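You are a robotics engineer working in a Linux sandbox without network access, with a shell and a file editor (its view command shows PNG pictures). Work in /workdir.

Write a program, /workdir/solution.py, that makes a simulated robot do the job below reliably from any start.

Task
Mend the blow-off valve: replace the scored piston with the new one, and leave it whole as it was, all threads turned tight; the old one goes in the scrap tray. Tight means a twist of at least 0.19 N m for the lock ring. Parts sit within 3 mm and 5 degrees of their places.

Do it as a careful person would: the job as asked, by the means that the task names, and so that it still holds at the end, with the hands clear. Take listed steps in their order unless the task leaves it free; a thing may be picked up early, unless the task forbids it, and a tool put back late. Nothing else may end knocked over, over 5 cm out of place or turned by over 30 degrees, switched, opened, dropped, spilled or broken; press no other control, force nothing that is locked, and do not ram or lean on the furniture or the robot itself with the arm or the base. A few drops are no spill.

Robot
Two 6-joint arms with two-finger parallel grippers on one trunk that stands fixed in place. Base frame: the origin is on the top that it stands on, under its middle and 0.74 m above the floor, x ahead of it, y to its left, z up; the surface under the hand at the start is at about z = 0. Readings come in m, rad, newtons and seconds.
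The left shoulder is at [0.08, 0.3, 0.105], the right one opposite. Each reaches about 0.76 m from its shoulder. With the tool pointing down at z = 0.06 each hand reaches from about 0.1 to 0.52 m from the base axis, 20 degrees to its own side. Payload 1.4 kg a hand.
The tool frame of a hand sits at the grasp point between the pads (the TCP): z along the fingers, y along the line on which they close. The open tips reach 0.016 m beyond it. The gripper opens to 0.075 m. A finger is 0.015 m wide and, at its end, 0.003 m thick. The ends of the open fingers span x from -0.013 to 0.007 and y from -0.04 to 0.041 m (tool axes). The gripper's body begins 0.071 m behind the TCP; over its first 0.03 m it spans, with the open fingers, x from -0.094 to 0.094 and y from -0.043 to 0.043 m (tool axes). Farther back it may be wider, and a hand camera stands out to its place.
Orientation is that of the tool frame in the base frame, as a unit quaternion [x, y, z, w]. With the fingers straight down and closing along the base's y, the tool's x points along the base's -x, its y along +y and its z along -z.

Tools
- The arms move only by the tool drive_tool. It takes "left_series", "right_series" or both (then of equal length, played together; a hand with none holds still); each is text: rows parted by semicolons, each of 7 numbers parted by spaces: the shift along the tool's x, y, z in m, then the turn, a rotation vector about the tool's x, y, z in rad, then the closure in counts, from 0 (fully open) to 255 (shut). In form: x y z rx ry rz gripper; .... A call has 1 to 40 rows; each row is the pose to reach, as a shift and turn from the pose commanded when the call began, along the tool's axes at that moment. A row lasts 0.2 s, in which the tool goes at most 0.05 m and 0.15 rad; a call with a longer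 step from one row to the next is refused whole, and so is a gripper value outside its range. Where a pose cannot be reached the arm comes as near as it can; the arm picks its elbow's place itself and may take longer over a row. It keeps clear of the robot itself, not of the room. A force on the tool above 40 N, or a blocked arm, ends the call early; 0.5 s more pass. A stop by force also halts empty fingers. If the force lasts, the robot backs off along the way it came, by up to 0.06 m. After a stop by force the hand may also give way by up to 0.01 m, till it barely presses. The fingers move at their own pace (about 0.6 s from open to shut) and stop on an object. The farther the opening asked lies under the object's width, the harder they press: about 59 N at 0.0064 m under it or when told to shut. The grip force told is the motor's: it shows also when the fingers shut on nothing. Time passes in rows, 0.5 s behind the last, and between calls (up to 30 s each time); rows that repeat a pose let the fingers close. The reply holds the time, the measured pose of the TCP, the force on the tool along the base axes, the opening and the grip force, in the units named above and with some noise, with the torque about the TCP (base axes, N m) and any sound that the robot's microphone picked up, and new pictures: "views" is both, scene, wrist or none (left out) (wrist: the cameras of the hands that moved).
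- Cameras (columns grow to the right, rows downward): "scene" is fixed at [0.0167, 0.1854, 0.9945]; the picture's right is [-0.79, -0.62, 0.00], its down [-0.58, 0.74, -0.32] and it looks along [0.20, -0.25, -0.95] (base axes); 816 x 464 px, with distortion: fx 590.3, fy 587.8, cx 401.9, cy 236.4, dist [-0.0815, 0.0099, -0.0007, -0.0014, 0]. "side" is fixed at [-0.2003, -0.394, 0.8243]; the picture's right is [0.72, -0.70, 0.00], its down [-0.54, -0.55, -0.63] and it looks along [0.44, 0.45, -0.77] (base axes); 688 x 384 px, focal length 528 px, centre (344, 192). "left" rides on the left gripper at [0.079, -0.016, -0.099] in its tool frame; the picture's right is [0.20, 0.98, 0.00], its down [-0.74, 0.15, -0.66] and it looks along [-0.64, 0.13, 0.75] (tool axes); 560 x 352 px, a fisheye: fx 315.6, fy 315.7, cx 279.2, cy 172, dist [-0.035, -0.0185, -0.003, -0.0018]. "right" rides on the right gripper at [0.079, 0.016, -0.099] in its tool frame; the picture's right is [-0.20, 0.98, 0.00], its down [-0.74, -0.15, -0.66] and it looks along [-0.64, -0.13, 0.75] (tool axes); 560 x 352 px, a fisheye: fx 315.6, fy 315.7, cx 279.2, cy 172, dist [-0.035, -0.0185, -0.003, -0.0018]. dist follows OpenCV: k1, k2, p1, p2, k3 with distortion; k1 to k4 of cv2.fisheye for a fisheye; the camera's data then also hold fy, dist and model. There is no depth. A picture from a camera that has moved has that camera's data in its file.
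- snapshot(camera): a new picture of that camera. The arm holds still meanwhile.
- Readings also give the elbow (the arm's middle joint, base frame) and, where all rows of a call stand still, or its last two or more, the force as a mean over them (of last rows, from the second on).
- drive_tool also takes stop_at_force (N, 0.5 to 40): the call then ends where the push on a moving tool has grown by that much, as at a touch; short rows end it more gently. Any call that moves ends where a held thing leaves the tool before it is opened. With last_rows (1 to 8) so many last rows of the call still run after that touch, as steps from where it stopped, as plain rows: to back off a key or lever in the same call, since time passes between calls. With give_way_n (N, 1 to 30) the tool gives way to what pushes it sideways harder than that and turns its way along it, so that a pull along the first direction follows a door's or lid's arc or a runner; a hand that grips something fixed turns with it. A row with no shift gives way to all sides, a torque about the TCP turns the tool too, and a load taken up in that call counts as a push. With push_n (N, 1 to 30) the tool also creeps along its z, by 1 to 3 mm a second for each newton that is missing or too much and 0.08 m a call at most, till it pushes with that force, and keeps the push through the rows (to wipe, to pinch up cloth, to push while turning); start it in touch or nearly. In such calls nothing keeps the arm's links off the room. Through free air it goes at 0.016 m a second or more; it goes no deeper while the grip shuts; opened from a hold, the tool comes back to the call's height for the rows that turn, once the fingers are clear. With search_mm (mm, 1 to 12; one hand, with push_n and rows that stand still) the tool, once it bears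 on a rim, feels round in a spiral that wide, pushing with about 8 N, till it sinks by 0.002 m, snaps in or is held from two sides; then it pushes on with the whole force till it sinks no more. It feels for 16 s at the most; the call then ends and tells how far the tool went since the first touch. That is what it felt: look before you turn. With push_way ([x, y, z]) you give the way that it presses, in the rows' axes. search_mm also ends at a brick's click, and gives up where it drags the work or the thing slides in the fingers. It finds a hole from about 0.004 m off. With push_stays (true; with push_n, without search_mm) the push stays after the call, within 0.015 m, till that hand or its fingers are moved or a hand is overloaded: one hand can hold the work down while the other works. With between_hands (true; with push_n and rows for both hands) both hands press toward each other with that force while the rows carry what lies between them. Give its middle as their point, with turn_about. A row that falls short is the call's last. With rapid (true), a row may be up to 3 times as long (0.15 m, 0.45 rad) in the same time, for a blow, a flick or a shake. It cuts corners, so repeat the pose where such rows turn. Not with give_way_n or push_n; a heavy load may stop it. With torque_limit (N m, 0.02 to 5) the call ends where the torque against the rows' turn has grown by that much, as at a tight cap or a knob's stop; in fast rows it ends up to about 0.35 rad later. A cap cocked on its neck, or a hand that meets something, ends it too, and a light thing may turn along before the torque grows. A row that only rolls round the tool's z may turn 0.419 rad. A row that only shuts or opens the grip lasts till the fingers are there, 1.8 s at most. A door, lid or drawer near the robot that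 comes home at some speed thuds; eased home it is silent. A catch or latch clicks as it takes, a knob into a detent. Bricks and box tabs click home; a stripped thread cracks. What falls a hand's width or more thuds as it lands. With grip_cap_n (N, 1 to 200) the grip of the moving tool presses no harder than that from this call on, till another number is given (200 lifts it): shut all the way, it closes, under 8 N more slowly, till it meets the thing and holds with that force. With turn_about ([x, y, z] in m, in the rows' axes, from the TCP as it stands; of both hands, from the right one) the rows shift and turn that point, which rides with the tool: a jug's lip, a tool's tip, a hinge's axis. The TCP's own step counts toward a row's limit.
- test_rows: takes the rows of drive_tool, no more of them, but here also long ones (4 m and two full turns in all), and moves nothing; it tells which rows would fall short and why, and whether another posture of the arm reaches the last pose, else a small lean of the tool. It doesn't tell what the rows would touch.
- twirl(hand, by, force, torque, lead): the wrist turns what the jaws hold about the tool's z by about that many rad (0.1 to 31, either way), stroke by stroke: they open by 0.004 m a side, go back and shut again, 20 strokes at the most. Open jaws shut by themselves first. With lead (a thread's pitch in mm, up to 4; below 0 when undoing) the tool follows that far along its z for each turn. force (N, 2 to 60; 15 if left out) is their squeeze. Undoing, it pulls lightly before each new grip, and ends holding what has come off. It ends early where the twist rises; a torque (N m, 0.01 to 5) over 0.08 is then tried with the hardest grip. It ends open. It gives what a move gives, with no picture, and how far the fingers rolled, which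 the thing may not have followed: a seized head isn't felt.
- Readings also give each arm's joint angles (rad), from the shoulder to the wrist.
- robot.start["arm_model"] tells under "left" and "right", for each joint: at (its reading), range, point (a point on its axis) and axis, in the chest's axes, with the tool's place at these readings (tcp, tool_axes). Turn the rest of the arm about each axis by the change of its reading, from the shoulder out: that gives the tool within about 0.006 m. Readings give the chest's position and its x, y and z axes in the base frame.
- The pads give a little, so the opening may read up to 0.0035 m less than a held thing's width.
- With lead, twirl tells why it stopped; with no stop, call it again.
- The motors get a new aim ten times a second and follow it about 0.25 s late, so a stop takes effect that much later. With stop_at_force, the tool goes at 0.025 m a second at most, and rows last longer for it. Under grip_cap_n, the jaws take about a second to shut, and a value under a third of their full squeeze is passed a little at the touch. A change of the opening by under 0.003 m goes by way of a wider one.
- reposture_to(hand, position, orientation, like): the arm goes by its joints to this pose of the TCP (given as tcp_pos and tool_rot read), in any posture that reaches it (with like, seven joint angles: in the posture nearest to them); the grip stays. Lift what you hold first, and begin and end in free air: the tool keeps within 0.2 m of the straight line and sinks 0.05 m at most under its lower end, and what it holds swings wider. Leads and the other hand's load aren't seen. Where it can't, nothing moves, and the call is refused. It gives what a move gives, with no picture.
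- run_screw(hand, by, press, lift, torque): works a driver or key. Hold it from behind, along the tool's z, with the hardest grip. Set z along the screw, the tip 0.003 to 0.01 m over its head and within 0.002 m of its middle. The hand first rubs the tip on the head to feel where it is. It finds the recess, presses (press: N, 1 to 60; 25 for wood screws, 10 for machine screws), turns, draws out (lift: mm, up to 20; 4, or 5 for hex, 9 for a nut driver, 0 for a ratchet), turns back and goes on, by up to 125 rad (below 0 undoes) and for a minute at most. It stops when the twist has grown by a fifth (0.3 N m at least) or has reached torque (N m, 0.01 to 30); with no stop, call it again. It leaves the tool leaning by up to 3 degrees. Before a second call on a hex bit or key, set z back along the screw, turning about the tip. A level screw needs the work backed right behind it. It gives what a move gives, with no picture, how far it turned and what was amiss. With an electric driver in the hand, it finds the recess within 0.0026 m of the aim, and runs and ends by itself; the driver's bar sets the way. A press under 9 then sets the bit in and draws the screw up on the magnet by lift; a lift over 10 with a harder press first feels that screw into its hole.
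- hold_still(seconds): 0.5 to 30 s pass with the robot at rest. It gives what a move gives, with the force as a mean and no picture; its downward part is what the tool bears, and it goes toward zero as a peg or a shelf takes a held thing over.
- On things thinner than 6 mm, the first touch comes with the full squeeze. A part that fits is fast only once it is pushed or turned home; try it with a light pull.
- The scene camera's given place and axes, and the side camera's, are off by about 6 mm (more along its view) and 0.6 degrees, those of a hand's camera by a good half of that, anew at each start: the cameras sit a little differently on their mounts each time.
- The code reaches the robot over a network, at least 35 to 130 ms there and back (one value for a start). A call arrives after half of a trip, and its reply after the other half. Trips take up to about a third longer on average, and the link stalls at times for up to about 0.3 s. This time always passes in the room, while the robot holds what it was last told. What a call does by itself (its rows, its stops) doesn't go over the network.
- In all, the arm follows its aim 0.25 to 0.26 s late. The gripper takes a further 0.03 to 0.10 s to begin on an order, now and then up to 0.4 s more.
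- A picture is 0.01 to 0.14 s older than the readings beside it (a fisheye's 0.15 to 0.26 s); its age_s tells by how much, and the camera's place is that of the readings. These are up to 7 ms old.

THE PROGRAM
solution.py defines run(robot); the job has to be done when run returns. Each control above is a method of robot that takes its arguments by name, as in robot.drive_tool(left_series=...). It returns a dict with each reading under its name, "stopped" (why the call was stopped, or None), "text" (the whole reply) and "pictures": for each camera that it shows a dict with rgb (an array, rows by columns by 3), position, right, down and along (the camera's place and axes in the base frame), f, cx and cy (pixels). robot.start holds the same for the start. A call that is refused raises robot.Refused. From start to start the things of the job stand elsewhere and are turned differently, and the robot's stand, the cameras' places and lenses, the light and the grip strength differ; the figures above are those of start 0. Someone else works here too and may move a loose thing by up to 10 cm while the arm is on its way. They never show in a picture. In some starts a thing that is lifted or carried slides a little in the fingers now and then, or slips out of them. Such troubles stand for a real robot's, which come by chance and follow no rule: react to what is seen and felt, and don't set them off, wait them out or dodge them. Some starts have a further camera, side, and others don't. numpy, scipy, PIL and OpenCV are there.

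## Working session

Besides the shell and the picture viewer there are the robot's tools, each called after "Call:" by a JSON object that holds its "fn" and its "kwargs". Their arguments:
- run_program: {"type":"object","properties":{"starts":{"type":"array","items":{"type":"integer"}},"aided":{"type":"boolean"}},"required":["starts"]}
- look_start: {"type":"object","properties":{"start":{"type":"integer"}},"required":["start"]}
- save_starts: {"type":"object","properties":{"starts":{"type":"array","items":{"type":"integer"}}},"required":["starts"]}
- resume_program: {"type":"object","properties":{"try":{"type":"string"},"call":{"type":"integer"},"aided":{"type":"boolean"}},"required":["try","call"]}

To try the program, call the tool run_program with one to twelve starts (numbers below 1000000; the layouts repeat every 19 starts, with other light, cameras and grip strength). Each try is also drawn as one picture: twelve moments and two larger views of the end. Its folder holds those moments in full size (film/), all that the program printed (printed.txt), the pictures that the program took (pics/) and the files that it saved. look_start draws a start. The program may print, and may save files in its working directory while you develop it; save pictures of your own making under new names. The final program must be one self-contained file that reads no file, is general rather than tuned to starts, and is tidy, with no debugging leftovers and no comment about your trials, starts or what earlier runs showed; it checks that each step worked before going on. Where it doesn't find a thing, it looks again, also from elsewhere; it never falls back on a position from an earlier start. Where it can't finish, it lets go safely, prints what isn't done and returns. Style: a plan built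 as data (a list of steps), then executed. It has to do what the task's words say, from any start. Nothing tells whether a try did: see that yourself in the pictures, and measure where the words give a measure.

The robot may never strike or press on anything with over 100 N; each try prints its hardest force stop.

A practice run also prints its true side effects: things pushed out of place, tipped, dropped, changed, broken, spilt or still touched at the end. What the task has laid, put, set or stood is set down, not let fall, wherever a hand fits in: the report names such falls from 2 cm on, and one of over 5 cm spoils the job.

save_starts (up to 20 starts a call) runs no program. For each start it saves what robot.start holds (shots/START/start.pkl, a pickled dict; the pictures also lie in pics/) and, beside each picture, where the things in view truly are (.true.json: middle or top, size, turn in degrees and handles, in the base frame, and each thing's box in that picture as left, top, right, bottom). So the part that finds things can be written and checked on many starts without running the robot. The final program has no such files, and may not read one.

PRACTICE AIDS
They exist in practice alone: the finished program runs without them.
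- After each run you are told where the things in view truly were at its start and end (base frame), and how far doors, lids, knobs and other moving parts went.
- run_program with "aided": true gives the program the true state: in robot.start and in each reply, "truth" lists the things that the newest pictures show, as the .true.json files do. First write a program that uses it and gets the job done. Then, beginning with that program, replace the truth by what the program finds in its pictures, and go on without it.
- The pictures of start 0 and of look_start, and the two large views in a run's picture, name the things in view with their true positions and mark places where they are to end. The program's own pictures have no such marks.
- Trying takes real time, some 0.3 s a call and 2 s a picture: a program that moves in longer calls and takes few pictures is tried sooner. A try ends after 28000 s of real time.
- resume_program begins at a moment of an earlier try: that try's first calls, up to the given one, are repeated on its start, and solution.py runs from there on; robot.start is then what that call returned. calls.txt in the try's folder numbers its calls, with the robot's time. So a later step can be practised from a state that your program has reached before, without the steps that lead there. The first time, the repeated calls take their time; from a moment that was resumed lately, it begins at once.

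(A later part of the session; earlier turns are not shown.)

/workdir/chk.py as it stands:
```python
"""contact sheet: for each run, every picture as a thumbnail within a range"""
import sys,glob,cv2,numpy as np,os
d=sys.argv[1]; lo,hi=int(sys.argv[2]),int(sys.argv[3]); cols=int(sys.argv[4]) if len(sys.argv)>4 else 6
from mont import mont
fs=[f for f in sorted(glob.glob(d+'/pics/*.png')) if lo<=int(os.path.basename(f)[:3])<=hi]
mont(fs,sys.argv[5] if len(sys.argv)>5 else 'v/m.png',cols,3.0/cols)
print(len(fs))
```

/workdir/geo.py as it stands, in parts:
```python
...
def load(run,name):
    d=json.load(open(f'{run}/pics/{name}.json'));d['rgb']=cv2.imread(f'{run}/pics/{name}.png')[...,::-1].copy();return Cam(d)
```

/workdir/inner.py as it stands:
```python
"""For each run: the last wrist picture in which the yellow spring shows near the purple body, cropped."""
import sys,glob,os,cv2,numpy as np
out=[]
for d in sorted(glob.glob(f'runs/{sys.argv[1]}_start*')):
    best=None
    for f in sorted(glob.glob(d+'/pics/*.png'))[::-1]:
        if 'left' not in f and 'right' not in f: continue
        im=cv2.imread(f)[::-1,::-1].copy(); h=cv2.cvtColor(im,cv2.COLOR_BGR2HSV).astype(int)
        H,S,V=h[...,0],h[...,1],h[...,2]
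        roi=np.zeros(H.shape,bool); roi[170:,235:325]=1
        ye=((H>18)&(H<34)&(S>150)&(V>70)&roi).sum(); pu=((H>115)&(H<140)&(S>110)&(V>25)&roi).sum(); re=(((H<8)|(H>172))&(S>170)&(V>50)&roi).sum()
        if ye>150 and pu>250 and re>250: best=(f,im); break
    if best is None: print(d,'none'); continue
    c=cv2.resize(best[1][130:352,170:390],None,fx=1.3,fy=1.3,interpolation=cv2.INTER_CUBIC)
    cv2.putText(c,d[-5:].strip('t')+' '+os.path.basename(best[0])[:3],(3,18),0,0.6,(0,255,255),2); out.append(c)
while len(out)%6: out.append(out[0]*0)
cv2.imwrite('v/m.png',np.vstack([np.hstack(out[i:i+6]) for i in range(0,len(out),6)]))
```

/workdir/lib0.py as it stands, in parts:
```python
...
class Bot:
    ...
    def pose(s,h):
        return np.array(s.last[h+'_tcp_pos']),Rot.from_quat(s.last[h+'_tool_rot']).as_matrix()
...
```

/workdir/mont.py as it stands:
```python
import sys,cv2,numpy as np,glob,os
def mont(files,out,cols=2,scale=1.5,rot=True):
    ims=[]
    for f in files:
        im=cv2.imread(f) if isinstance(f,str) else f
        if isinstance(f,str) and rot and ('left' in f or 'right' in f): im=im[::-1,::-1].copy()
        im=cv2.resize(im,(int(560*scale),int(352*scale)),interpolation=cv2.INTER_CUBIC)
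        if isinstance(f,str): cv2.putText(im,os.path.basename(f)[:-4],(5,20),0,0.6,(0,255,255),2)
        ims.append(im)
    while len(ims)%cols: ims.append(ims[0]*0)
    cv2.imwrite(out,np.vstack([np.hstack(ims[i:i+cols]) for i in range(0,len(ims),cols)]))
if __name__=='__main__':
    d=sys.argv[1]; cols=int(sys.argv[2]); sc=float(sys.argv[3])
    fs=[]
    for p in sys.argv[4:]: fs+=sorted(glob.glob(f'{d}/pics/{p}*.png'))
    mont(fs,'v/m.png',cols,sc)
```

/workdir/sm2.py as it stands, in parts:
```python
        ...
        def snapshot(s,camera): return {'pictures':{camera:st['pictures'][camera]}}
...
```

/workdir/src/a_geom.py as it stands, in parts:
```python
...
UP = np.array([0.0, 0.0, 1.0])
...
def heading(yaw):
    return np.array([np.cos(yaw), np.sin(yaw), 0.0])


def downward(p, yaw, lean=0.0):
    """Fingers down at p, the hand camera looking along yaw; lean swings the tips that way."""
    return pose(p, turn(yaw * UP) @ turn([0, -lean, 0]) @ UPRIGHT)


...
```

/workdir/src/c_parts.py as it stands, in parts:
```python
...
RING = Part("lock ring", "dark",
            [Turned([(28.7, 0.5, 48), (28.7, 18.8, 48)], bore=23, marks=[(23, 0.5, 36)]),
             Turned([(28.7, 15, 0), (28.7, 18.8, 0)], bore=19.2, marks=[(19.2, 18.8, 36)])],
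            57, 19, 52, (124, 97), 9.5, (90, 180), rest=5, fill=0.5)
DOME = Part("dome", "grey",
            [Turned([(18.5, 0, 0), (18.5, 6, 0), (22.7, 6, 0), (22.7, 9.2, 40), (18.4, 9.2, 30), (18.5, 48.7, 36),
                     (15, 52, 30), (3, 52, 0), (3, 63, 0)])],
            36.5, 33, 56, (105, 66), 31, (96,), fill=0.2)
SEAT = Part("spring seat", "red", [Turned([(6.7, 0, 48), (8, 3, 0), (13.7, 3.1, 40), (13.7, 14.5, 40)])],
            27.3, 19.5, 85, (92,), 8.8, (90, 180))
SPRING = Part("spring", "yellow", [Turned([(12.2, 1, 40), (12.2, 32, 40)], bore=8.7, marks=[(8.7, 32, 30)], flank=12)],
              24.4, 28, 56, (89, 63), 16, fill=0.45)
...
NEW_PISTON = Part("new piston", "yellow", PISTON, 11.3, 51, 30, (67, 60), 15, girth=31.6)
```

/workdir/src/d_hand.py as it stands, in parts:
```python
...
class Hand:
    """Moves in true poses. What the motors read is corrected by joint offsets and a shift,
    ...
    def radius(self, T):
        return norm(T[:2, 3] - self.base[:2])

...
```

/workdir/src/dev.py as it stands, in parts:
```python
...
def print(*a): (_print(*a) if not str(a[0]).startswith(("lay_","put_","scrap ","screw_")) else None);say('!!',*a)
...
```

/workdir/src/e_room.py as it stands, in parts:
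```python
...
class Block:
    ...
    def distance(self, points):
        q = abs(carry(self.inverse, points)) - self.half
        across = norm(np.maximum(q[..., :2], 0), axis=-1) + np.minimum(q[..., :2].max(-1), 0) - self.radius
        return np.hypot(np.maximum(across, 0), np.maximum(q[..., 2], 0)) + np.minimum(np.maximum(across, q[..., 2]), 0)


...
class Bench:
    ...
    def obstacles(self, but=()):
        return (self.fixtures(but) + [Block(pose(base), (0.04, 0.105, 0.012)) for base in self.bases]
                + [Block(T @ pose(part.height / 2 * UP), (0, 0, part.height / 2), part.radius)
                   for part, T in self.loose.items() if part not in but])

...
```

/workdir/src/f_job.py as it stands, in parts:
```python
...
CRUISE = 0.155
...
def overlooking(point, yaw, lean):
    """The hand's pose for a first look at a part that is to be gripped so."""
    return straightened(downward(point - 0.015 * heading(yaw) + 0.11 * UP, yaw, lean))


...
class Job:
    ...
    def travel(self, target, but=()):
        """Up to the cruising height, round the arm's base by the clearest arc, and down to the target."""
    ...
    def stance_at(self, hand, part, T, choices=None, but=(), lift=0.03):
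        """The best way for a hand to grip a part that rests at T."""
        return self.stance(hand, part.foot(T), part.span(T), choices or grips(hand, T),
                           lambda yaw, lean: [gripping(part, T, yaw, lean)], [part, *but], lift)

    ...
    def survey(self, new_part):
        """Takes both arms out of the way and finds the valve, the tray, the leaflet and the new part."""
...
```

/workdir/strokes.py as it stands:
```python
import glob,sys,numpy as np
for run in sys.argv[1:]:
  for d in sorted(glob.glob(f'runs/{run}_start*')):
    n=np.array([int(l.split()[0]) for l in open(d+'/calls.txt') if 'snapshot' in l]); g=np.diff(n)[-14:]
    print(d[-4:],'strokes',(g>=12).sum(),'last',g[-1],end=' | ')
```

Call:
{"fn": "run_program", "kwargs": {"starts": [3072,3073,3074,3075,3076,3077,3078,3079,3080,3081,3082,3083]}}

```text
start 3072: the program ran to its end; ended at 706 s after 445 calls; force stops 0; side effects: none; picture: runs/042_start3072/film.png
truly, at the start (base frame, m): new piston middle [0.102, -0.018, 0.027], turned -1.0 degrees; valve dome middle [0.215, 0.08, 0.088], turned -90.0 degrees; lock ring middle [0.215, 0.08, 0.062], turned -90.0 degrees; scrap top [0.2, -0.11, 0.004], turned -90.0 degrees; leaflet middle [0.469, 0.131, 0.133], turned -76.0 degrees; scrap tray middle [0.2, -0.11, 0.015], turned -90.0 degrees; aerosol can middle [0.63, -0.48, 0.098], turned -76.0 degrees
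truly, at the end (base frame, m): new piston middle [0.215, 0.08, 0.057], turned 10.0 degrees; valve dome middle [0.215, 0.081, 0.088], turned -89.0 degrees; lock ring middle [0.215, 0.08, 0.062], turned -134.0 degrees; scored piston middle [0.199, -0.108, 0.031], turned -55.0 degrees; scrap top [0.2, -0.11, 0.004], turned -90.0 degrees
screw_on (lock ring): the lock ring slid in the fingers
The lock ring is home, at a twist of 0.78 N m as read.
The valve is whole again with the new piston; the scored one is in the scrap tray.

start 3073: the program ran to its end; ended at 672 s after 427 calls; force stops 0; side effects: none; picture: runs/042_start3073/film.png
truly, at the start (base frame, m): new piston middle [0.182, 0.112, 0.027], turned -13.0 degrees; valve dome middle [0.265, -0.02, 0.088], turned -90.0 degrees; lock ring middle [0.265, -0.02, 0.062], turned -90.0 degrees; scrap top [0.25, -0.21, 0.004], turned -90.0 degrees; leaflet middle [0.498, -0.154, 0.133], turned -80.0 degrees; scrap tray middle [0.25, -0.21, 0.015], turned -90.0 degrees; sealed tub middle [0.68, 0.53, 0.025], turned -104.0 degrees; aerosol can middle [0.68, -0.58, 0.098], turned -76.0 degrees
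truly, at the end (base frame, m): new piston middle [0.265, -0.02, 0.057], turned -101.0 degrees; valve dome middle [0.264, -0.02, 0.088], turned -89.0 degrees; lock ring middle [0.265, -0.02, 0.062], turned -129.0 degrees; scored piston middle [0.252, -0.207, 0.031], turned -118.0 degrees; scrap top [0.25, -0.21, 0.004], turned -90.0 degrees; scrap tray middle [0.25, -0.21, 0.015], turned -90.0 degrees
The lock ring is home, at a twist of 0.58 N m as read.
The valve is whole again with the new piston; the scored one is in the scrap tray.

start 3074: the program ran to its end; ended at 734 s after 464 calls; force stops 0; side effects: none; picture: runs/042_start3074/film.png
truly, at the start (base frame, m): new piston middle [0.158, 0.195, 0.027], turned 27.0 degrees; valve dome middle [0.215, 0.08, 0.088], turned -90.0 degrees; lock ring middle [0.215, 0.08, 0.062], turned -90.0 degrees; scrap top [0.2, -0.11, 0.004], turned -90.0 degrees; leaflet middle [0.477, 0.054, 0.133], turned -106.0 degrees; scrap tray middle [0.2, -0.11, 0.015], turned -90.0 degrees; aerosol can middle [0.63, -0.48, 0.098], turned -76.0 degrees; sealed tub middle [0.63, 0.63, 0.025], turned -104.0 degrees
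truly, at the end (base frame, m): new piston middle [0.215, 0.08, 0.057], turned -19.0 degrees; valve dome middle [0.215, 0.08, 0.088], turned -88.0 degrees; lock ring middle [0.215, 0.08, 0.062], turned -135.0 degrees; scored piston middle [0.206, -0.107, 0.031], turned -71.0 degrees; scrap top [0.2, -0.11, 0.004], turned -90.0 degrees; scrap tray middle [0.2, -0.11, 0.015], turned -90.0 degrees
put_on (dome): stopped in row 7 (left hand): the held thing left the tool; the commanded pose is now the measured one
The lock ring is home, at a twist of 0.72 N m as read.
The valve is whole again with the new piston; the scored one is in the scrap tray.

start 3075: the program ran to its end; ended at 693 s after 411 calls; force stops 0; side effects: none; picture: runs/042_start3075/film.png
truly, at the start (base frame, m): new piston middle [0.333, 0.179, 0.027], turned -119.0 degrees; valve dome middle [0.315, -0.07, 0.088], turned -90.0 degrees; lock ring middle [0.315, -0.07, 0.062], turned -90.0 degrees; scrap top [0.3, -0.26, 0.004], turned -90.0 degrees; scrap tray middle [0.3, -0.26, 0.015], turned -90.0 degrees; leaflet middle [0.56, -0.151, 0.133], turned -101.0 degrees; sealed tub middle [0.73, 0.48, 0.025], turned -104.0 degrees
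truly, at the end (base frame, m): new piston middle [0.315, -0.07, 0.057], turned 107.0 degrees; piston spring middle [0.315, -0.07, 0.072], turned -138.0 degrees; valve dome middle [0.315, -0.07, 0.088], turned -68.0 degrees; lock ring middle [0.315, -0.07, 0.062], turned -139.0 degrees; scored piston middle [0.303, -0.259, 0.031], turned -120.0 degrees; scrap top [0.3, -0.26, 0.004], turned -90.0 degrees; scrap tray middle [0.3, -0.26, 0.015], turned -90.0 degrees
The lock ring is home, at a twist of 0.84 N m as read.
The valve is whole again with the new piston; the scored one is in the scrap tray.

start 3076: the program ran to its end; ended at 684 s after 425 calls; force stops 0; side effects: none; picture: runs/042_start3076/film.png
truly, at the start (base frame, m): new piston middle [0.22, 0.021, 0.027], turned -80.0 degrees; valve dome middle [0.315, 0.08, 0.088], turned -90.0 degrees; lock ring middle [0.315, 0.08, 0.062], turned -90.0 degrees; scrap top [0.3, -0.11, 0.004], turned -90.0 degrees; scrap tray middle [0.3, -0.11, 0.015], turned -90.0 degrees; leaflet middle [0.58, 0.058, 0.133], turned -93.0 degrees; aerosol can middle [0.73, -0.48, 0.098], turned -76.0 degrees
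truly, at the end (base frame, m): new piston middle [0.315, 0.08, 0.057], turned -60.0 degrees; valve dome middle [0.315, 0.08, 0.088], turned -90.0 degrees; lock ring middle [0.315, 0.08, 0.062], turned -131.0 degrees; scored piston middle [0.302, -0.106, 0.031], turned 148.0 degrees; scrap top [0.3, -0.11, 0.004], turned -90.0 degrees
The lock ring is home, at a twist of 0.60 N m as read.
The valve is whole again with the new piston; the scored one is in the scrap tray.

start 3077: the program ran to its end; ended at 683 s after 436 calls; force stops 0; side effects: none; picture: runs/042_start3077/film.png
truly, at the start (base frame, m): new piston middle [0.261, 0.246, 0.027], turned 80.0 degrees; valve dome middle [0.215, 0.13, 0.088], turned -90.0 degrees; lock ring middle [0.215, 0.13, 0.062], turned -90.0 degrees; scrap top [0.2, -0.06, 0.004], turned -90.0 degrees; leaflet middle [0.461, 0.195, 0.133], turned -80.0 degrees; aerosol can middle [0.63, -0.43, 0.098], turned -76.0 degrees; scrap tray middle [0.2, -0.06, 0.015], turned -90.0 degrees
truly, at the end (base frame, m): new piston middle [0.215, 0.13, 0.057], turned -7.0 degrees; valve dome middle [0.214, 0.13, 0.088], turned -91.0 degrees; lock ring middle [0.215, 0.13, 0.062], turned -138.0 degrees; scored piston middle [0.2, -0.059, 0.031], turned -111.0 degrees; scrap top [0.2, -0.06, 0.004], turned -90.0 degrees
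put_on (new piston): the new piston is not where it should be
The lock ring is home, at a twist of 0.61 N m as read.
The valve is whole again with the new piston; the scored one is in the scrap tray.

start 3078: the program ran to its end; ended at 727 s after 431 calls; force stops 0; side effects: none; picture: runs/042_start3078/film.png
truly, at the start (base frame, m): new piston middle [0.289, 0.124, 0.027], turned 101.0 degrees; valve dome middle [0.215, -0.02, 0.088], turned -90.0 degrees; lock ring middle [0.215, -0.02, 0.062], turned -90.0 degrees; scrap top [0.2, -0.21, 0.004], turned -90.0 degrees; scrap tray middle [0.2, -0.21, 0.015], turned -90.0 degrees; leaflet middle [0.487, -0.004, 0.133], turned -99.0 degrees; sealed tub middle [0.63, 0.53, 0.025], turned -104.0 degrees; aerosol can middle [0.63, -0.58, 0.098], turned -76.0 degrees
truly, at the end (base frame, m): new piston middle [0.215, -0.02, 0.057], turned 74.0 degrees; piston spring middle [0.215, -0.02, 0.072], turned -90.0 degrees; valve dome middle [0.215, -0.021, 0.088], turned -90.0 degrees; lock ring middle [0.215, -0.02, 0.062], turned -128.0 degrees; scored piston middle [0.2, -0.206, 0.031], turned -118.0 degrees; scrap top [0.2, -0.21, 0.004], turned -90.0 degrees; scrap tray middle [0.2, -0.21, 0.015], turned -90.0 degrees
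The lock ring is home, at a twist of 1.02 N m as read.
The valve is whole again with the new piston; the scored one is in the scrap tray.

start 3079: the program ran to its end; ended at 841 s after 515 calls; force stops 0; side effects: none; picture: runs/042_start3079/film.png
truly, at the start (base frame, m): new piston middle [0.161, 0.202, 0.027], turned 36.0 degrees; valve dome middle [0.165, 0.08, 0.088], turned -90.0 degrees; lock ring middle [0.165, 0.08, 0.062], turned -90.0 degrees; scrap top [0.15, -0.11, 0.004], turned -90.0 degrees; leaflet middle [0.405, 0.095, 0.133], turned -96.0 degrees; aerosol can middle [0.58, -0.48, 0.098], turned -76.0 degrees; scrap tray middle [0.15, -0.11, 0.015], turned -90.0 degrees; sealed tub middle [0.58, 0.63, 0.025], turned -104.0 degrees
truly, at the end (base frame, m): new piston middle [0.165, 0.08, 0.057], turned -19.0 degrees; valve dome middle [0.165, 0.08, 0.088], turned -99.0 degrees; lock ring middle [0.165, 0.08, 0.062], turned -71.0 degrees; scored piston middle [0.156, -0.108, 0.031], turned -103.0 degrees; scrap top [0.15, -0.11, 0.004], turned -90.0 degrees; scrap tray middle [0.15, -0.11, 0.015], turned -90.0 degrees; aerosol can middle [0.58, -0.48, 0.098], turned -76.0 degrees
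lay_aside (dome): the dome slid in the fingers
lay_aside (dome): the dome slid in the fingers
screw_on (lock ring): the lock ring slid in the fingers
screw_on (lock ring): stopped in row 18 (left hand): the held thing left the tool; the commanded pose is now the measured one
screw_on (lock ring): the fingers have shut on nothing
The lock ring is home, at a twist of 1.05 N m as read.
The valve is whole again with the new piston; the scored one is in the scrap tray.

start 3080: the program ran to its end; ended at 834 s after 475 calls; force stops 0; side effects: none; picture: runs/042_start3080/film.png
truly, at the start (base frame, m): new piston middle [0.199, 0.097, 0.027], turned -77.0 degrees; valve dome middle [0.215, -0.02, 0.088], turned -90.0 degrees; lock ring middle [0.215, -0.02, 0.062], turned -90.0 degrees; scrap top [0.2, -0.21, 0.004], turned -90.0 degrees; scrap tray middle [0.2, -0.21, 0.015], turned -90.0 degrees; leaflet middle [0.412, 0.019, 0.133], turned -89.0 degrees; aerosol can middle [0.63, -0.58, 0.098], turned -76.0 degrees
truly, at the end (base frame, m): new piston middle [0.215, -0.02, 0.057], turned -86.0 degrees; piston spring middle [0.215, -0.02, 0.072], turned -98.0 degrees; spring seat middle [0.214, -0.02, 0.093], turned -32.0 degrees; valve dome middle [0.215, -0.02, 0.088], turned -91.0 degrees; lock ring middle [0.215, -0.02, 0.062], turned -129.0 degrees; scored piston middle [0.202, -0.209, 0.031], turned -118.0 degrees; scrap top [0.2, -0.21, 0.004], turned -90.0 degrees; scrap tray middle [0.2, -0.21, 0.015], turned -90.0 degrees; leaflet middle [0.366, 0.206, 0.133], turned -91.0 degrees
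put_on (spring seat): the spring seat is not where it should be
The lock ring is home, at a twist of 0.61 N m as read.
The valve is whole again with the new piston; the scored one is in the scrap tray.

start 3081: the program ran to its end; ended at 727 s after 426 calls; force stops 0; side effects: none; picture: runs/042_start3081/film.png
truly, at the start (base frame, m): new piston middle [0.3, 0.238, 0.027], turned -85.0 degrees; valve dome middle [0.315, 0.03, 0.088], turned -90.0 degrees; lock ring middle [0.315, 0.03, 0.062], turned -90.0 degrees; scrap top [0.3, -0.16, 0.004], turned -90.0 degrees; scrap tray middle [0.3, -0.16, 0.015], turned -90.0 degrees; leaflet middle [0.529, 0.032, 0.133], turned -94.0 degrees; aerosol can middle [0.73, -0.53, 0.098], turned -76.0 degrees; sealed tub middle [0.73, 0.58, 0.025], turned -104.0 degrees
truly, at the end (base frame, m): new piston middle [0.315, 0.03, 0.057], turned -118.0 degrees; valve dome middle [0.315, 0.031, 0.088], turned -90.0 degrees; lock ring middle [0.315, 0.03, 0.062], turned -145.0 degrees; scored piston middle [0.3, -0.159, 0.031], turned 179.0 degrees; scrap top [0.3, -0.16, 0.004], turned -90.0 degrees; scrap tray middle [0.3, -0.16, 0.015], turned -90.0 degrees
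The lock ring is home, at a twist of 0.75 N m as read.
The valve is whole again with the new piston; the scored one is in the scrap tray.

start 3082: the program ran to its end; ended at 725 s after 446 calls; force stops 0; side effects: none; picture: runs/042_start3082/film.png
truly, at the start (base frame, m): new piston middle [0.23, 0.165, 0.027], turned -103.0 degrees; valve dome middle [0.265, 0.03, 0.088], turned -90.0 degrees; lock ring middle [0.265, 0.03, 0.062], turned -90.0 degrees; scrap top [0.25, -0.16, 0.004], turned -90.0 degrees; scrap tray middle [0.25, -0.16, 0.015], turned -90.0 degrees; leaflet middle [0.492, 0.149, 0.133], turned -76.0 degrees; aerosol can middle [0.68, -0.53, 0.098], turned -76.0 degrees
truly, at the end (base frame, m): new piston middle [0.265, 0.03, 0.057], turned -118.0 degrees; valve dome middle [0.265, 0.031, 0.088], turned -87.0 degrees; lock ring middle [0.265, 0.03, 0.062], turned -131.0 degrees; scored piston middle [0.249, -0.159, 0.031], turned -77.0 degrees; scrap top [0.25, -0.16, 0.004], turned -90.0 degrees; scrap tray middle [0.25, -0.16, 0.015], turned -90.0 degrees
lay_aside (dome): the dome slid in the fingers
The lock ring is home, at a twist of 0.65 N m as read.
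The valve is whole again with the new piston; the scored one is in the scrap tray.

start 3083: the program ran to its end; ended at 654 s after 403 calls; force stops 0; side effects: none; picture: runs/042_start3083/film.png
truly, at the start (base frame, m): new piston middle [0.143, 0.118, 0.027], turned -168.0 degrees; valve dome middle [0.265, 0.13, 0.088], turned -90.0 degrees; lock ring middle [0.265, 0.13, 0.062], turned -90.0 degrees; scrap top [0.25, -0.06, 0.004], turned -90.0 degrees; leaflet middle [0.531, 0.139, 0.133], turned -88.0 degrees; scrap tray middle [0.25, -0.06, 0.015], turned -90.0 degrees; aerosol can middle [0.68, -0.43, 0.098], turned -76.0 degrees
truly, at the end (base frame, m): new piston middle [0.265, 0.13, 0.057], turned -142.0 degrees; valve dome middle [0.265, 0.131, 0.088], turned -90.0 degrees; lock ring middle [0.265, 0.13, 0.062], turned -131.0 degrees; scored piston middle [0.251, -0.061, 0.031], turned -113.0 degrees; scrap top [0.25, -0.06, 0.004], turned -90.0 degrees
The lock ring is home, at a twist of 0.61 N m as read.
The valve is whole again with the new piston; the scored one is in the scrap tray.
```

View /workdir/runs/042_start3080/film.png

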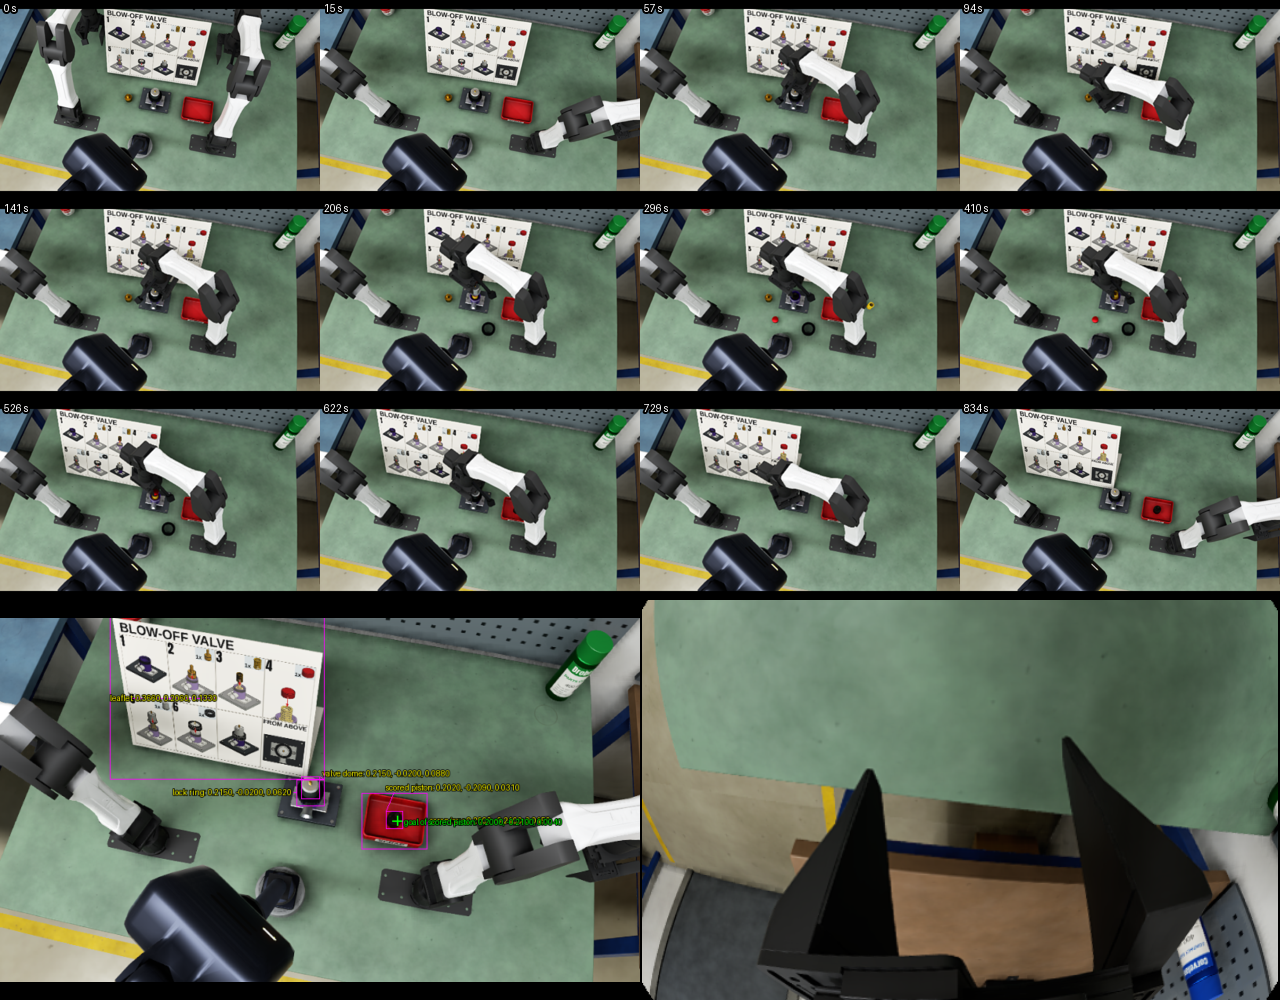

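```bash
cd /workdir; python3 strokes.py 042; echo; python3 inner.py 042; cp v/m.png v/inner042.png; ls runs/042_start3080/pics/*.png | sed 's/.*\///;s/.png//' | tr '\n' ' '
```

```text
3072 strokes 7 last 16 | 3073 strokes 7 last 14 | 3074 strokes 7 last 16 | 3075 strokes 7 last 16 | 3076 strokes 7 last 13 | 3077 strokes 7 last 18 | 3078 strokes 7 last 13 | 3079 strokes 7 last 15 | 3080 strokes 7 last 15 | 3081 strokes 7 last 15 | 3082 strokes 7 last 15 | 3083 strokes 7 last 16 | 
000_left 000_right 000_scene 000_side 007_scene 008_scene 009_scene 010_scene 014_right 015_right 017_right 020_right 024_right 026_right 037_right 039_right 042_right 053_right 055_right 058_right 069_right 079_right 089_right 099_right 104_right 106_right 109_right 115_right 119_right 121_right 123_right 125_right 128_right 130_right 138_right 142_right 145_right 147_right 149_right 152_right 159_right 163_right 165_right 167_right 169_right 172_right 179_right 184_right 186_right 188_right 190_right 193_right 200_right 203_right 207_right 210_right 212_right 215_right 217_right 219_right 222_right 225_right 227_right 229_right 234_right 239_right 242_right 245_right 248_right 251_right 254_right 257_right 259_right 262_right 265_right 267_right 269_right 271_right 275_right 278_right 281_right 285_scene 286_scene 289_left 290_left 292_left 294_left 298_left 313_right 316_right 318_right 320_right 323_right 327_right 329_right 332_right 334_right 338_right 341_right 345_right 347_right 349_right 353_right 355_right 357_right 359_right 362_right 366_right 369_right 373_right 376_right 378_right 381_right 385_right 387_right 389_right 391_right 397_right 401_right 404_right 406_right 409_right 426_right 442_right 444_right 459_right 461_right 477_right 493_right 508_right 524_right 
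```

View /workdir/v/inner042.png

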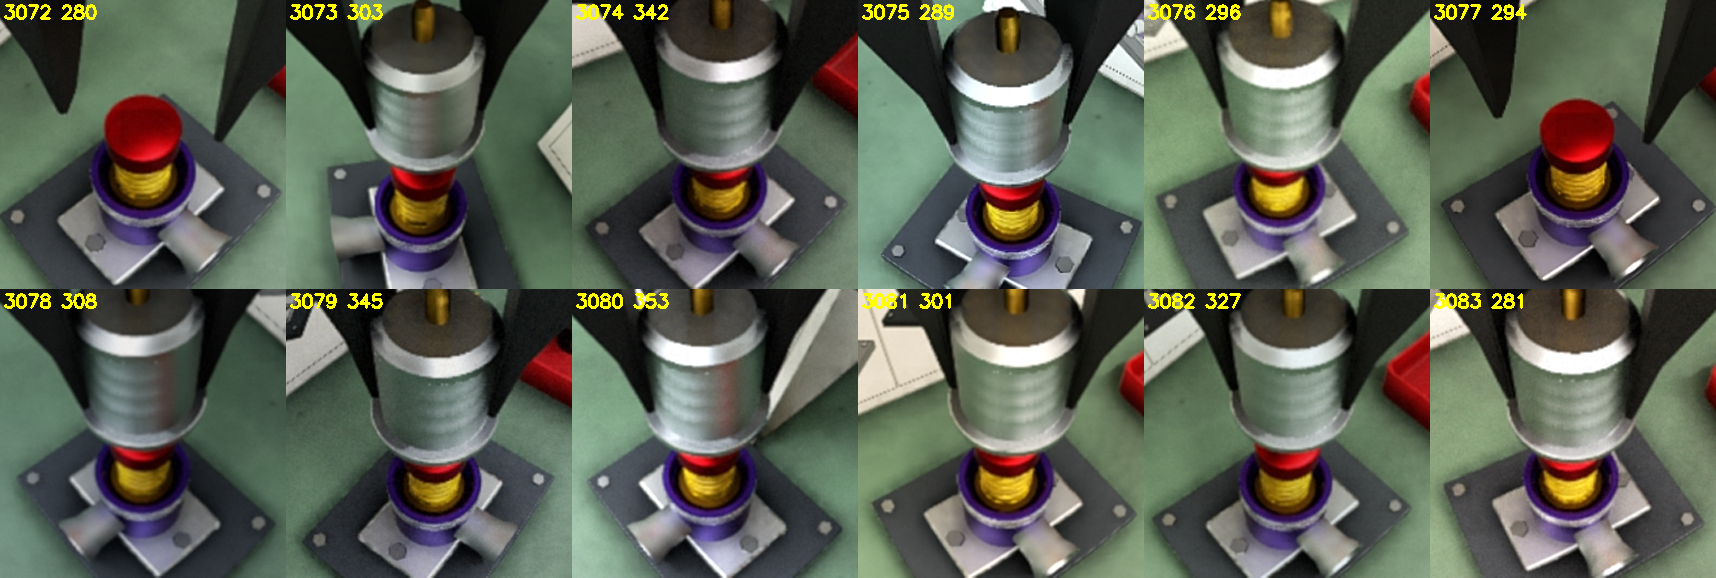

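```bash
cd /workdir; python3 chk.py runs/042_start3080 275 327 4 v/a.png; sed -n 250,285p runs/042_start3080/calls.txt | tr '\n' ';'; echo; for n in 289 290 292 294 298; do python3 -c "
import json;d=json.load(open('runs/042_start3080/pics/${n}_left.json'));print($n,d['position'],d['along'])"; done; ls runs/042_start3080/film
```

```text
16
250 454.0 s snapshot;251 454.2 s snapshot;252 458.0 s drive_tool;253 458.2 s snapshot;254 462.1 s drive_tool;255 462.2 s snapshot;256 469.3 s drive_tool;257 470.3 s drive_tool;258 470.5 s snapshot;259 471.4 s test_rows;260 471.5 s test_rows;261 471.7 s test_rows;262 471.8 s test_rows;263 472.0 s test_rows;264 472.1 s test_rows;265 472.3 s test_rows;266 472.4 s test_rows;267 481.4 s drive_tool;268 483.2 s drive_tool;269 492.0 s drive_tool;270 497.6 s drive_tool;271 498.5 s drive_tool;272 498.6 s snapshot;273 500.3 s drive_tool;274 503.3 s drive_tool;275 503.5 s snapshot;276 505.9 s drive_tool;277 506.0 s snapshot;278 508.3 s drive_tool;279 508.4 s snapshot;280 509.9 s drive_tool;281 515.6 s drive_tool;282 515.7 s snapshot;283 517.8 s drive_tool;284 519.6 s drive_tool;285 521.5 s drive_tool;
289 [0.1313, 0.1158, 0.2532] [0.3998, -0.5194, -0.7553]
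290 [0.1314, 0.1159, 0.2533] [0.3998, -0.5193, -0.7554]
292 [0.262, 0.1165, 0.238] [-0.1713, -0.6617, -0.7299]
294 [0.1406, 0.0858, 0.2517] [0.3902, -0.571, -0.7222]
298 [-0.1631, 0.1528, 0.2172] [0.609, -0.1912, -0.7698]
00_0s.png
01_15s.png
02_57s.png
03_94s.png
04_141s.png
05_206s.png
06_296s.png
07_410s.png
08_526s.png
09_622s.png
10_729s.png
11_834s.png
```

View /workdir/v/a.png

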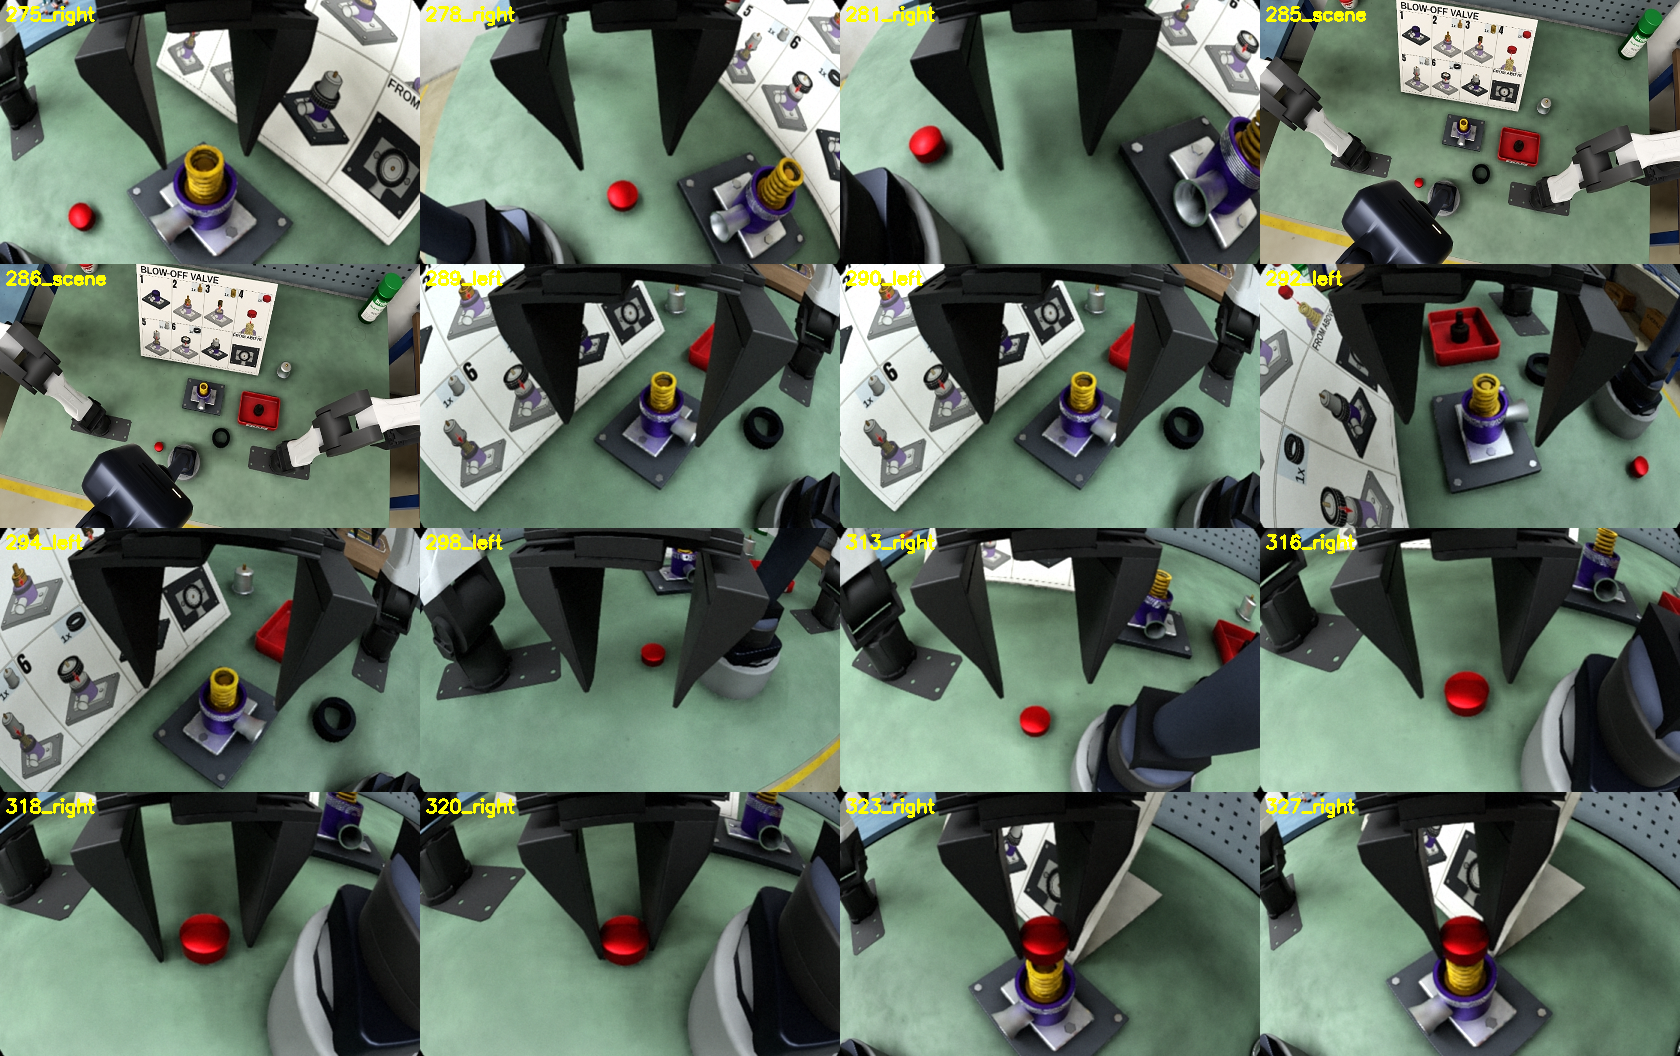

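```bash
cd /workdir; cat > solution.py <<'E'
def run(robot):
    for k in ("left_tcp_pos","right_tcp_pos","right_elbow","right_wrist_force"): print(k,robot.start[k])
    robot.snapshot(camera="scene")
E
echo ok
```

```text
ok
```

Call:
{"fn": "resume_program", "kwargs": {"try": "042_start3080", "call": 268}}

```text
start 3080: the program ran to its end; ended at 483 s after 1 calls; force stops 0; side effects: none; picture: runs/043_start3080/film.png
truly, at the start (base frame, m): new piston middle [0.199, 0.097, 0.027], turned -77.0 degrees; valve dome middle [0.215, -0.02, 0.088], turned -90.0 degrees; lock ring middle [0.215, -0.02, 0.062], turned -90.0 degrees; scrap top [0.2, -0.21, 0.004], turned -90.0 degrees; scrap tray middle [0.2, -0.21, 0.015], turned -90.0 degrees; leaflet middle [0.412, 0.019, 0.133], turned -89.0 degrees; aerosol can middle [0.63, -0.58, 0.098], turned -76.0 degrees
truly, at the end (base frame, m): new piston middle [0.215, -0.02, 0.057], turned -86.0 degrees; piston spring middle [0.215, -0.02, 0.072], turned -97.0 degrees; spring seat middle [0.032, 0.092, 0.008], turned -67.0 degrees; valve dome middle [0.349, -0.279, 0.031], turned -148.0 degrees; lock ring middle [0.096, -0.101, 0.01], turned -144.0 degrees; scored piston middle [0.202, -0.209, 0.031], turned -118.0 degrees; scrap top [0.2, -0.21, 0.004], turned -90.0 degrees; scrap tray middle [0.2, -0.21, 0.015], turned -90.0 degrees
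left_tcp_pos [0.1404, 0.5349, 0.1572]
right_tcp_pos [0.151, -0.5255, 0.1542]
right_elbow [0.0719, -0.3321, 0.369]
right_wrist_force [-0.3, 0.1, -1.1]
```

Call:
{"fn": "resume_program", "kwargs": {"try": "042_start3080", "call": 269}}

```text
start 3080: the program ran to its end; ended at 492 s after 1 calls; force stops 0; side effects: blow off leaflet is still touched; picture: runs/044_start3080/film.png
truly, at the start (base frame, m): new piston middle [0.199, 0.097, 0.027], turned -77.0 degrees; valve dome middle [0.215, -0.02, 0.088], turned -90.0 degrees; lock ring middle [0.215, -0.02, 0.062], turned -90.0 degrees; scrap top [0.2, -0.21, 0.004], turned -90.0 degrees; scrap tray middle [0.2, -0.21, 0.015], turned -90.0 degrees; leaflet middle [0.412, 0.019, 0.133], turned -89.0 degrees; aerosol can middle [0.63, -0.58, 0.098], turned -76.0 degrees
truly, at the end (base frame, m): new piston middle [0.215, -0.02, 0.057], turned -86.0 degrees; piston spring middle [0.215, -0.02, 0.072], turned -97.0 degrees; spring seat middle [0.032, 0.092, 0.008], turned -67.0 degrees; valve dome middle [0.349, -0.279, 0.031], turned -148.0 degrees; lock ring middle [0.096, -0.101, 0.01], turned -144.0 degrees; scored piston middle [0.202, -0.209, 0.031], turned -118.0 degrees; scrap top [0.2, -0.21, 0.004], turned -90.0 degrees; scrap tray middle [0.2, -0.21, 0.015], turned -90.0 degrees; leaflet middle [0.367, 0.191, 0.133], turned -92.0 degrees
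left_tcp_pos [0.1402, 0.5348, 0.1572]
right_tcp_pos [0.3014, -0.061, 0.1563]
right_elbow [0.1509, -0.2241, 0.35]
right_wrist_force [4.7, 1.2, 1.7]
```

```bash
cd /workdir; cp final_v4.py solution.py; ls runs | tail -3; cat sm2.py
```

```text
042_start3083
043_start3080
044_start3080
"offline smoke test of the survey with a fake robot"
from ov import *
for n in 5017,5003:
    st=pickle.load(open(f'shots/{n}/start.pkl','rb'))
    class R:
        start=st;Refused=KeyError
        def snapshot(s,camera): return {'pictures':{camera:st['pictures'][camera]}}
        def drive_tool(s,**k): return {'stopped':None,'text':''}
        test_rows=drive_tool
    j=Job(R());j.survey(NEW_PISTON);b=j.bench;print(b.axis,b.tray[:3,3],b.leaflet,b.loose[NEW_PISTON][:3,3],j.main.name)
    j.recover(NEW_PISTON);print(b.tray[:3,3])
```

```bash
cd /workdir; cat > leaf.py <<'E'
"""How far the leaflet's picture has moved between the second and last moment of film.png (px of a 320 px tile)."""
import glob,sys,cv2,numpy as np
def tile(im,i): r,c=divmod(i,4);return im[r*200+9:r*200+191,c*320:(c+1)*320]
def leaf(t):
    h=cv2.cvtColor(t,cv2.COLOR_BGR2HSV);m=((h[...,1]<60)&(h[...,2]>0.62*np.percentile(h[...,2],99))).astype(np.uint8)
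    g=cv2.cvtColor(t,cv2.COLOR_BGR2GRAY).astype(np.float32)
    e=cv2.blur(abs(cv2.Laplacian(g,-1))*cv2.dilate(m,None),(41,31))*cv2.blur(m.astype(np.float32),(41,31))
    return np.unravel_index(e.argmax(),e.shape)
crops=[];out=[]
for run in sys.argv[1:]:
  for d in sorted(glob.glob(f'runs/{run}_start*')):
    im=cv2.imread(d+'/film.png');a,b=tile(im,1),tile(im,11);y,x=leaf(b)
    y0,x0=max(0,y-16),max(0,x-25);P=b[y0:y+16,x0:x+25]
    best=None
    for k in 0,1:
        r=cv2.matchTemplate(tile(im,k),P,cv2.TM_CCOEFF_NORMED);v,u=np.unravel_index(r.argmax(),r.shape)
        if best is None or r.max()>best[0]: best=r.max(),x0-u,y0-v
    c=cv2.resize(b[max(0,y-20):y+20,max(0,x-30):x+30],(90,60));cv2.putText(c,d[-4:],(0,10),0,0.4,(0,0,255),1);crops.append(c)
    if best[0]<0.97 or best[1] or best[2]: out.append('%s %.2f (%d,%d)'%(d[5:],*best))
print(len(crops),'checked; differing:',*out,sep='\n')
while len(crops)%16: crops.append(crops[0]*0)
cv2.imwrite('v/m.png',np.vstack([np.hstack(crops[i:i+16]) for i in range(0,len(crops),16)]))
E
python3 leaf.py 022 023 034 035 036 039 040 041 042
cat > q35.py <<'E'
from ov import *
n=next(n for n in range(5000,5057) if n%19==3080%19)
st=pickle.load(open(f'shots/{n}/start.pkl','rb'))
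class R:
    start=st;Refused=KeyError
    def snapshot(s,camera): return {'pictures':{camera:st['pictures'][camera]}}
    def drive_tool(s,**k): return {'stopped':None,'text':''}
    test_rows=drive_tool
j=Job(R());j.survey(NEW_PISTON);b=j.bench;print(b.axis,b.leaflet)
b.stack=[NEW_PISTON,SPRING];b.loose={SEAT:pose([.032,.092,0]),DOME:pose([.349,-.279,0]),RING:pose([.096,-.101,0])}
h=j.hand=j.hands[1];park=downward(h.base+0.24*heading(-1.2)+CRUISE*UP,-1.2);Hand.T=property(lambda s:park)
s=j.stance_at(h,SEAT,b.loose[SEAT]);print(s)
_c=b.clearance
def c(P,but=()):
    print(np.array([k.distance(P).min() for k in b.obstacles(but)])*1e3);return _c(P,but)
b.clearance=c
h.settle=lambda *p,**k:print('chosen radii',np.array([h.radius(T) for T in p]))
j.travel(overlooking(np.array([.032,.092,0]),s.yaw,s.lean))
E
python3 q35.py
```

```text
108
checked; differing:
022_start71 0.81 (0,0)
022_start76 0.66 (-69,-148)
022_start77 0.96 (2,1)
023_start1003 0.71 (-45,-133)
023_start1004 0.73 (-1,0)
034_start3005 0.59 (-47,-38)
034_start3008 0.63 (-1,0)
035_start3016 0.73 (-17,-115)
035_start3017 0.84 (0,0)
035_start3018 0.62 (0,0)
036_start3031 0.62 (-109,-139)
036_start3035 0.80 (0,0)
036_start3036 0.71 (-258,-116)
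039_start3035 0.76 (0,0)
039_start3038 0.78 (0,0)
040_start3055 0.42 (-4,-2)
041_start3062 0.72 (-1,0)
041_start3068 0.69 (-1,0)
042_start3074 0.58 (-56,-135)
042_start3076 0.81 (0,0)
042_start3079 0.71 (0,0)
042_start3080 0.55 (-73,-2)
[ 0.22 -0.02  0.  ] [array([ 0.33, -0.19], dtype=float32), array([0.32, 0.23], dtype=float32)]
Stance(score=np.float64(0.40641613596643067), yaw=np.float64(0.4420856671012676), lean=0)
[ 59.     2.03  99.65 133.08 122.98  51.    88.98 124.64 -24.71 145.14 179.65 124.91  76.   158.64]
[ 59.   -32.72  99.65 133.08 122.98  51.    88.98 109.94  -0.41 145.14 178.9  124.75  76.   127.79]
[ 59.   -32.99  99.65 133.08 122.98  51.    88.98 109.    18.04 145.14 177.66 124.65  76.   120.48]
[ 59.   -35.08  99.65 133.03 122.98  52.78  89.5  109.    36.64 145.14 155.54 124.62  76.   120.2 ]
[ 59.   -36.6   99.65 107.05 123.19  73.69  99.44 109.    72.59 145.14 136.48 124.66  85.78 120.2 ]
chosen radii [0.24 0.25 0.25 0.26 0.26 0.27 0.27 0.28 0.28 0.29 0.29 0.3  0.3  0.31 0.31 0.32 0.32 0.33 0.33 0.34 0.34 0.35 0.35 0.36 0.36 0.37 0.37 0.38 0.38 0.39 0.39]
```

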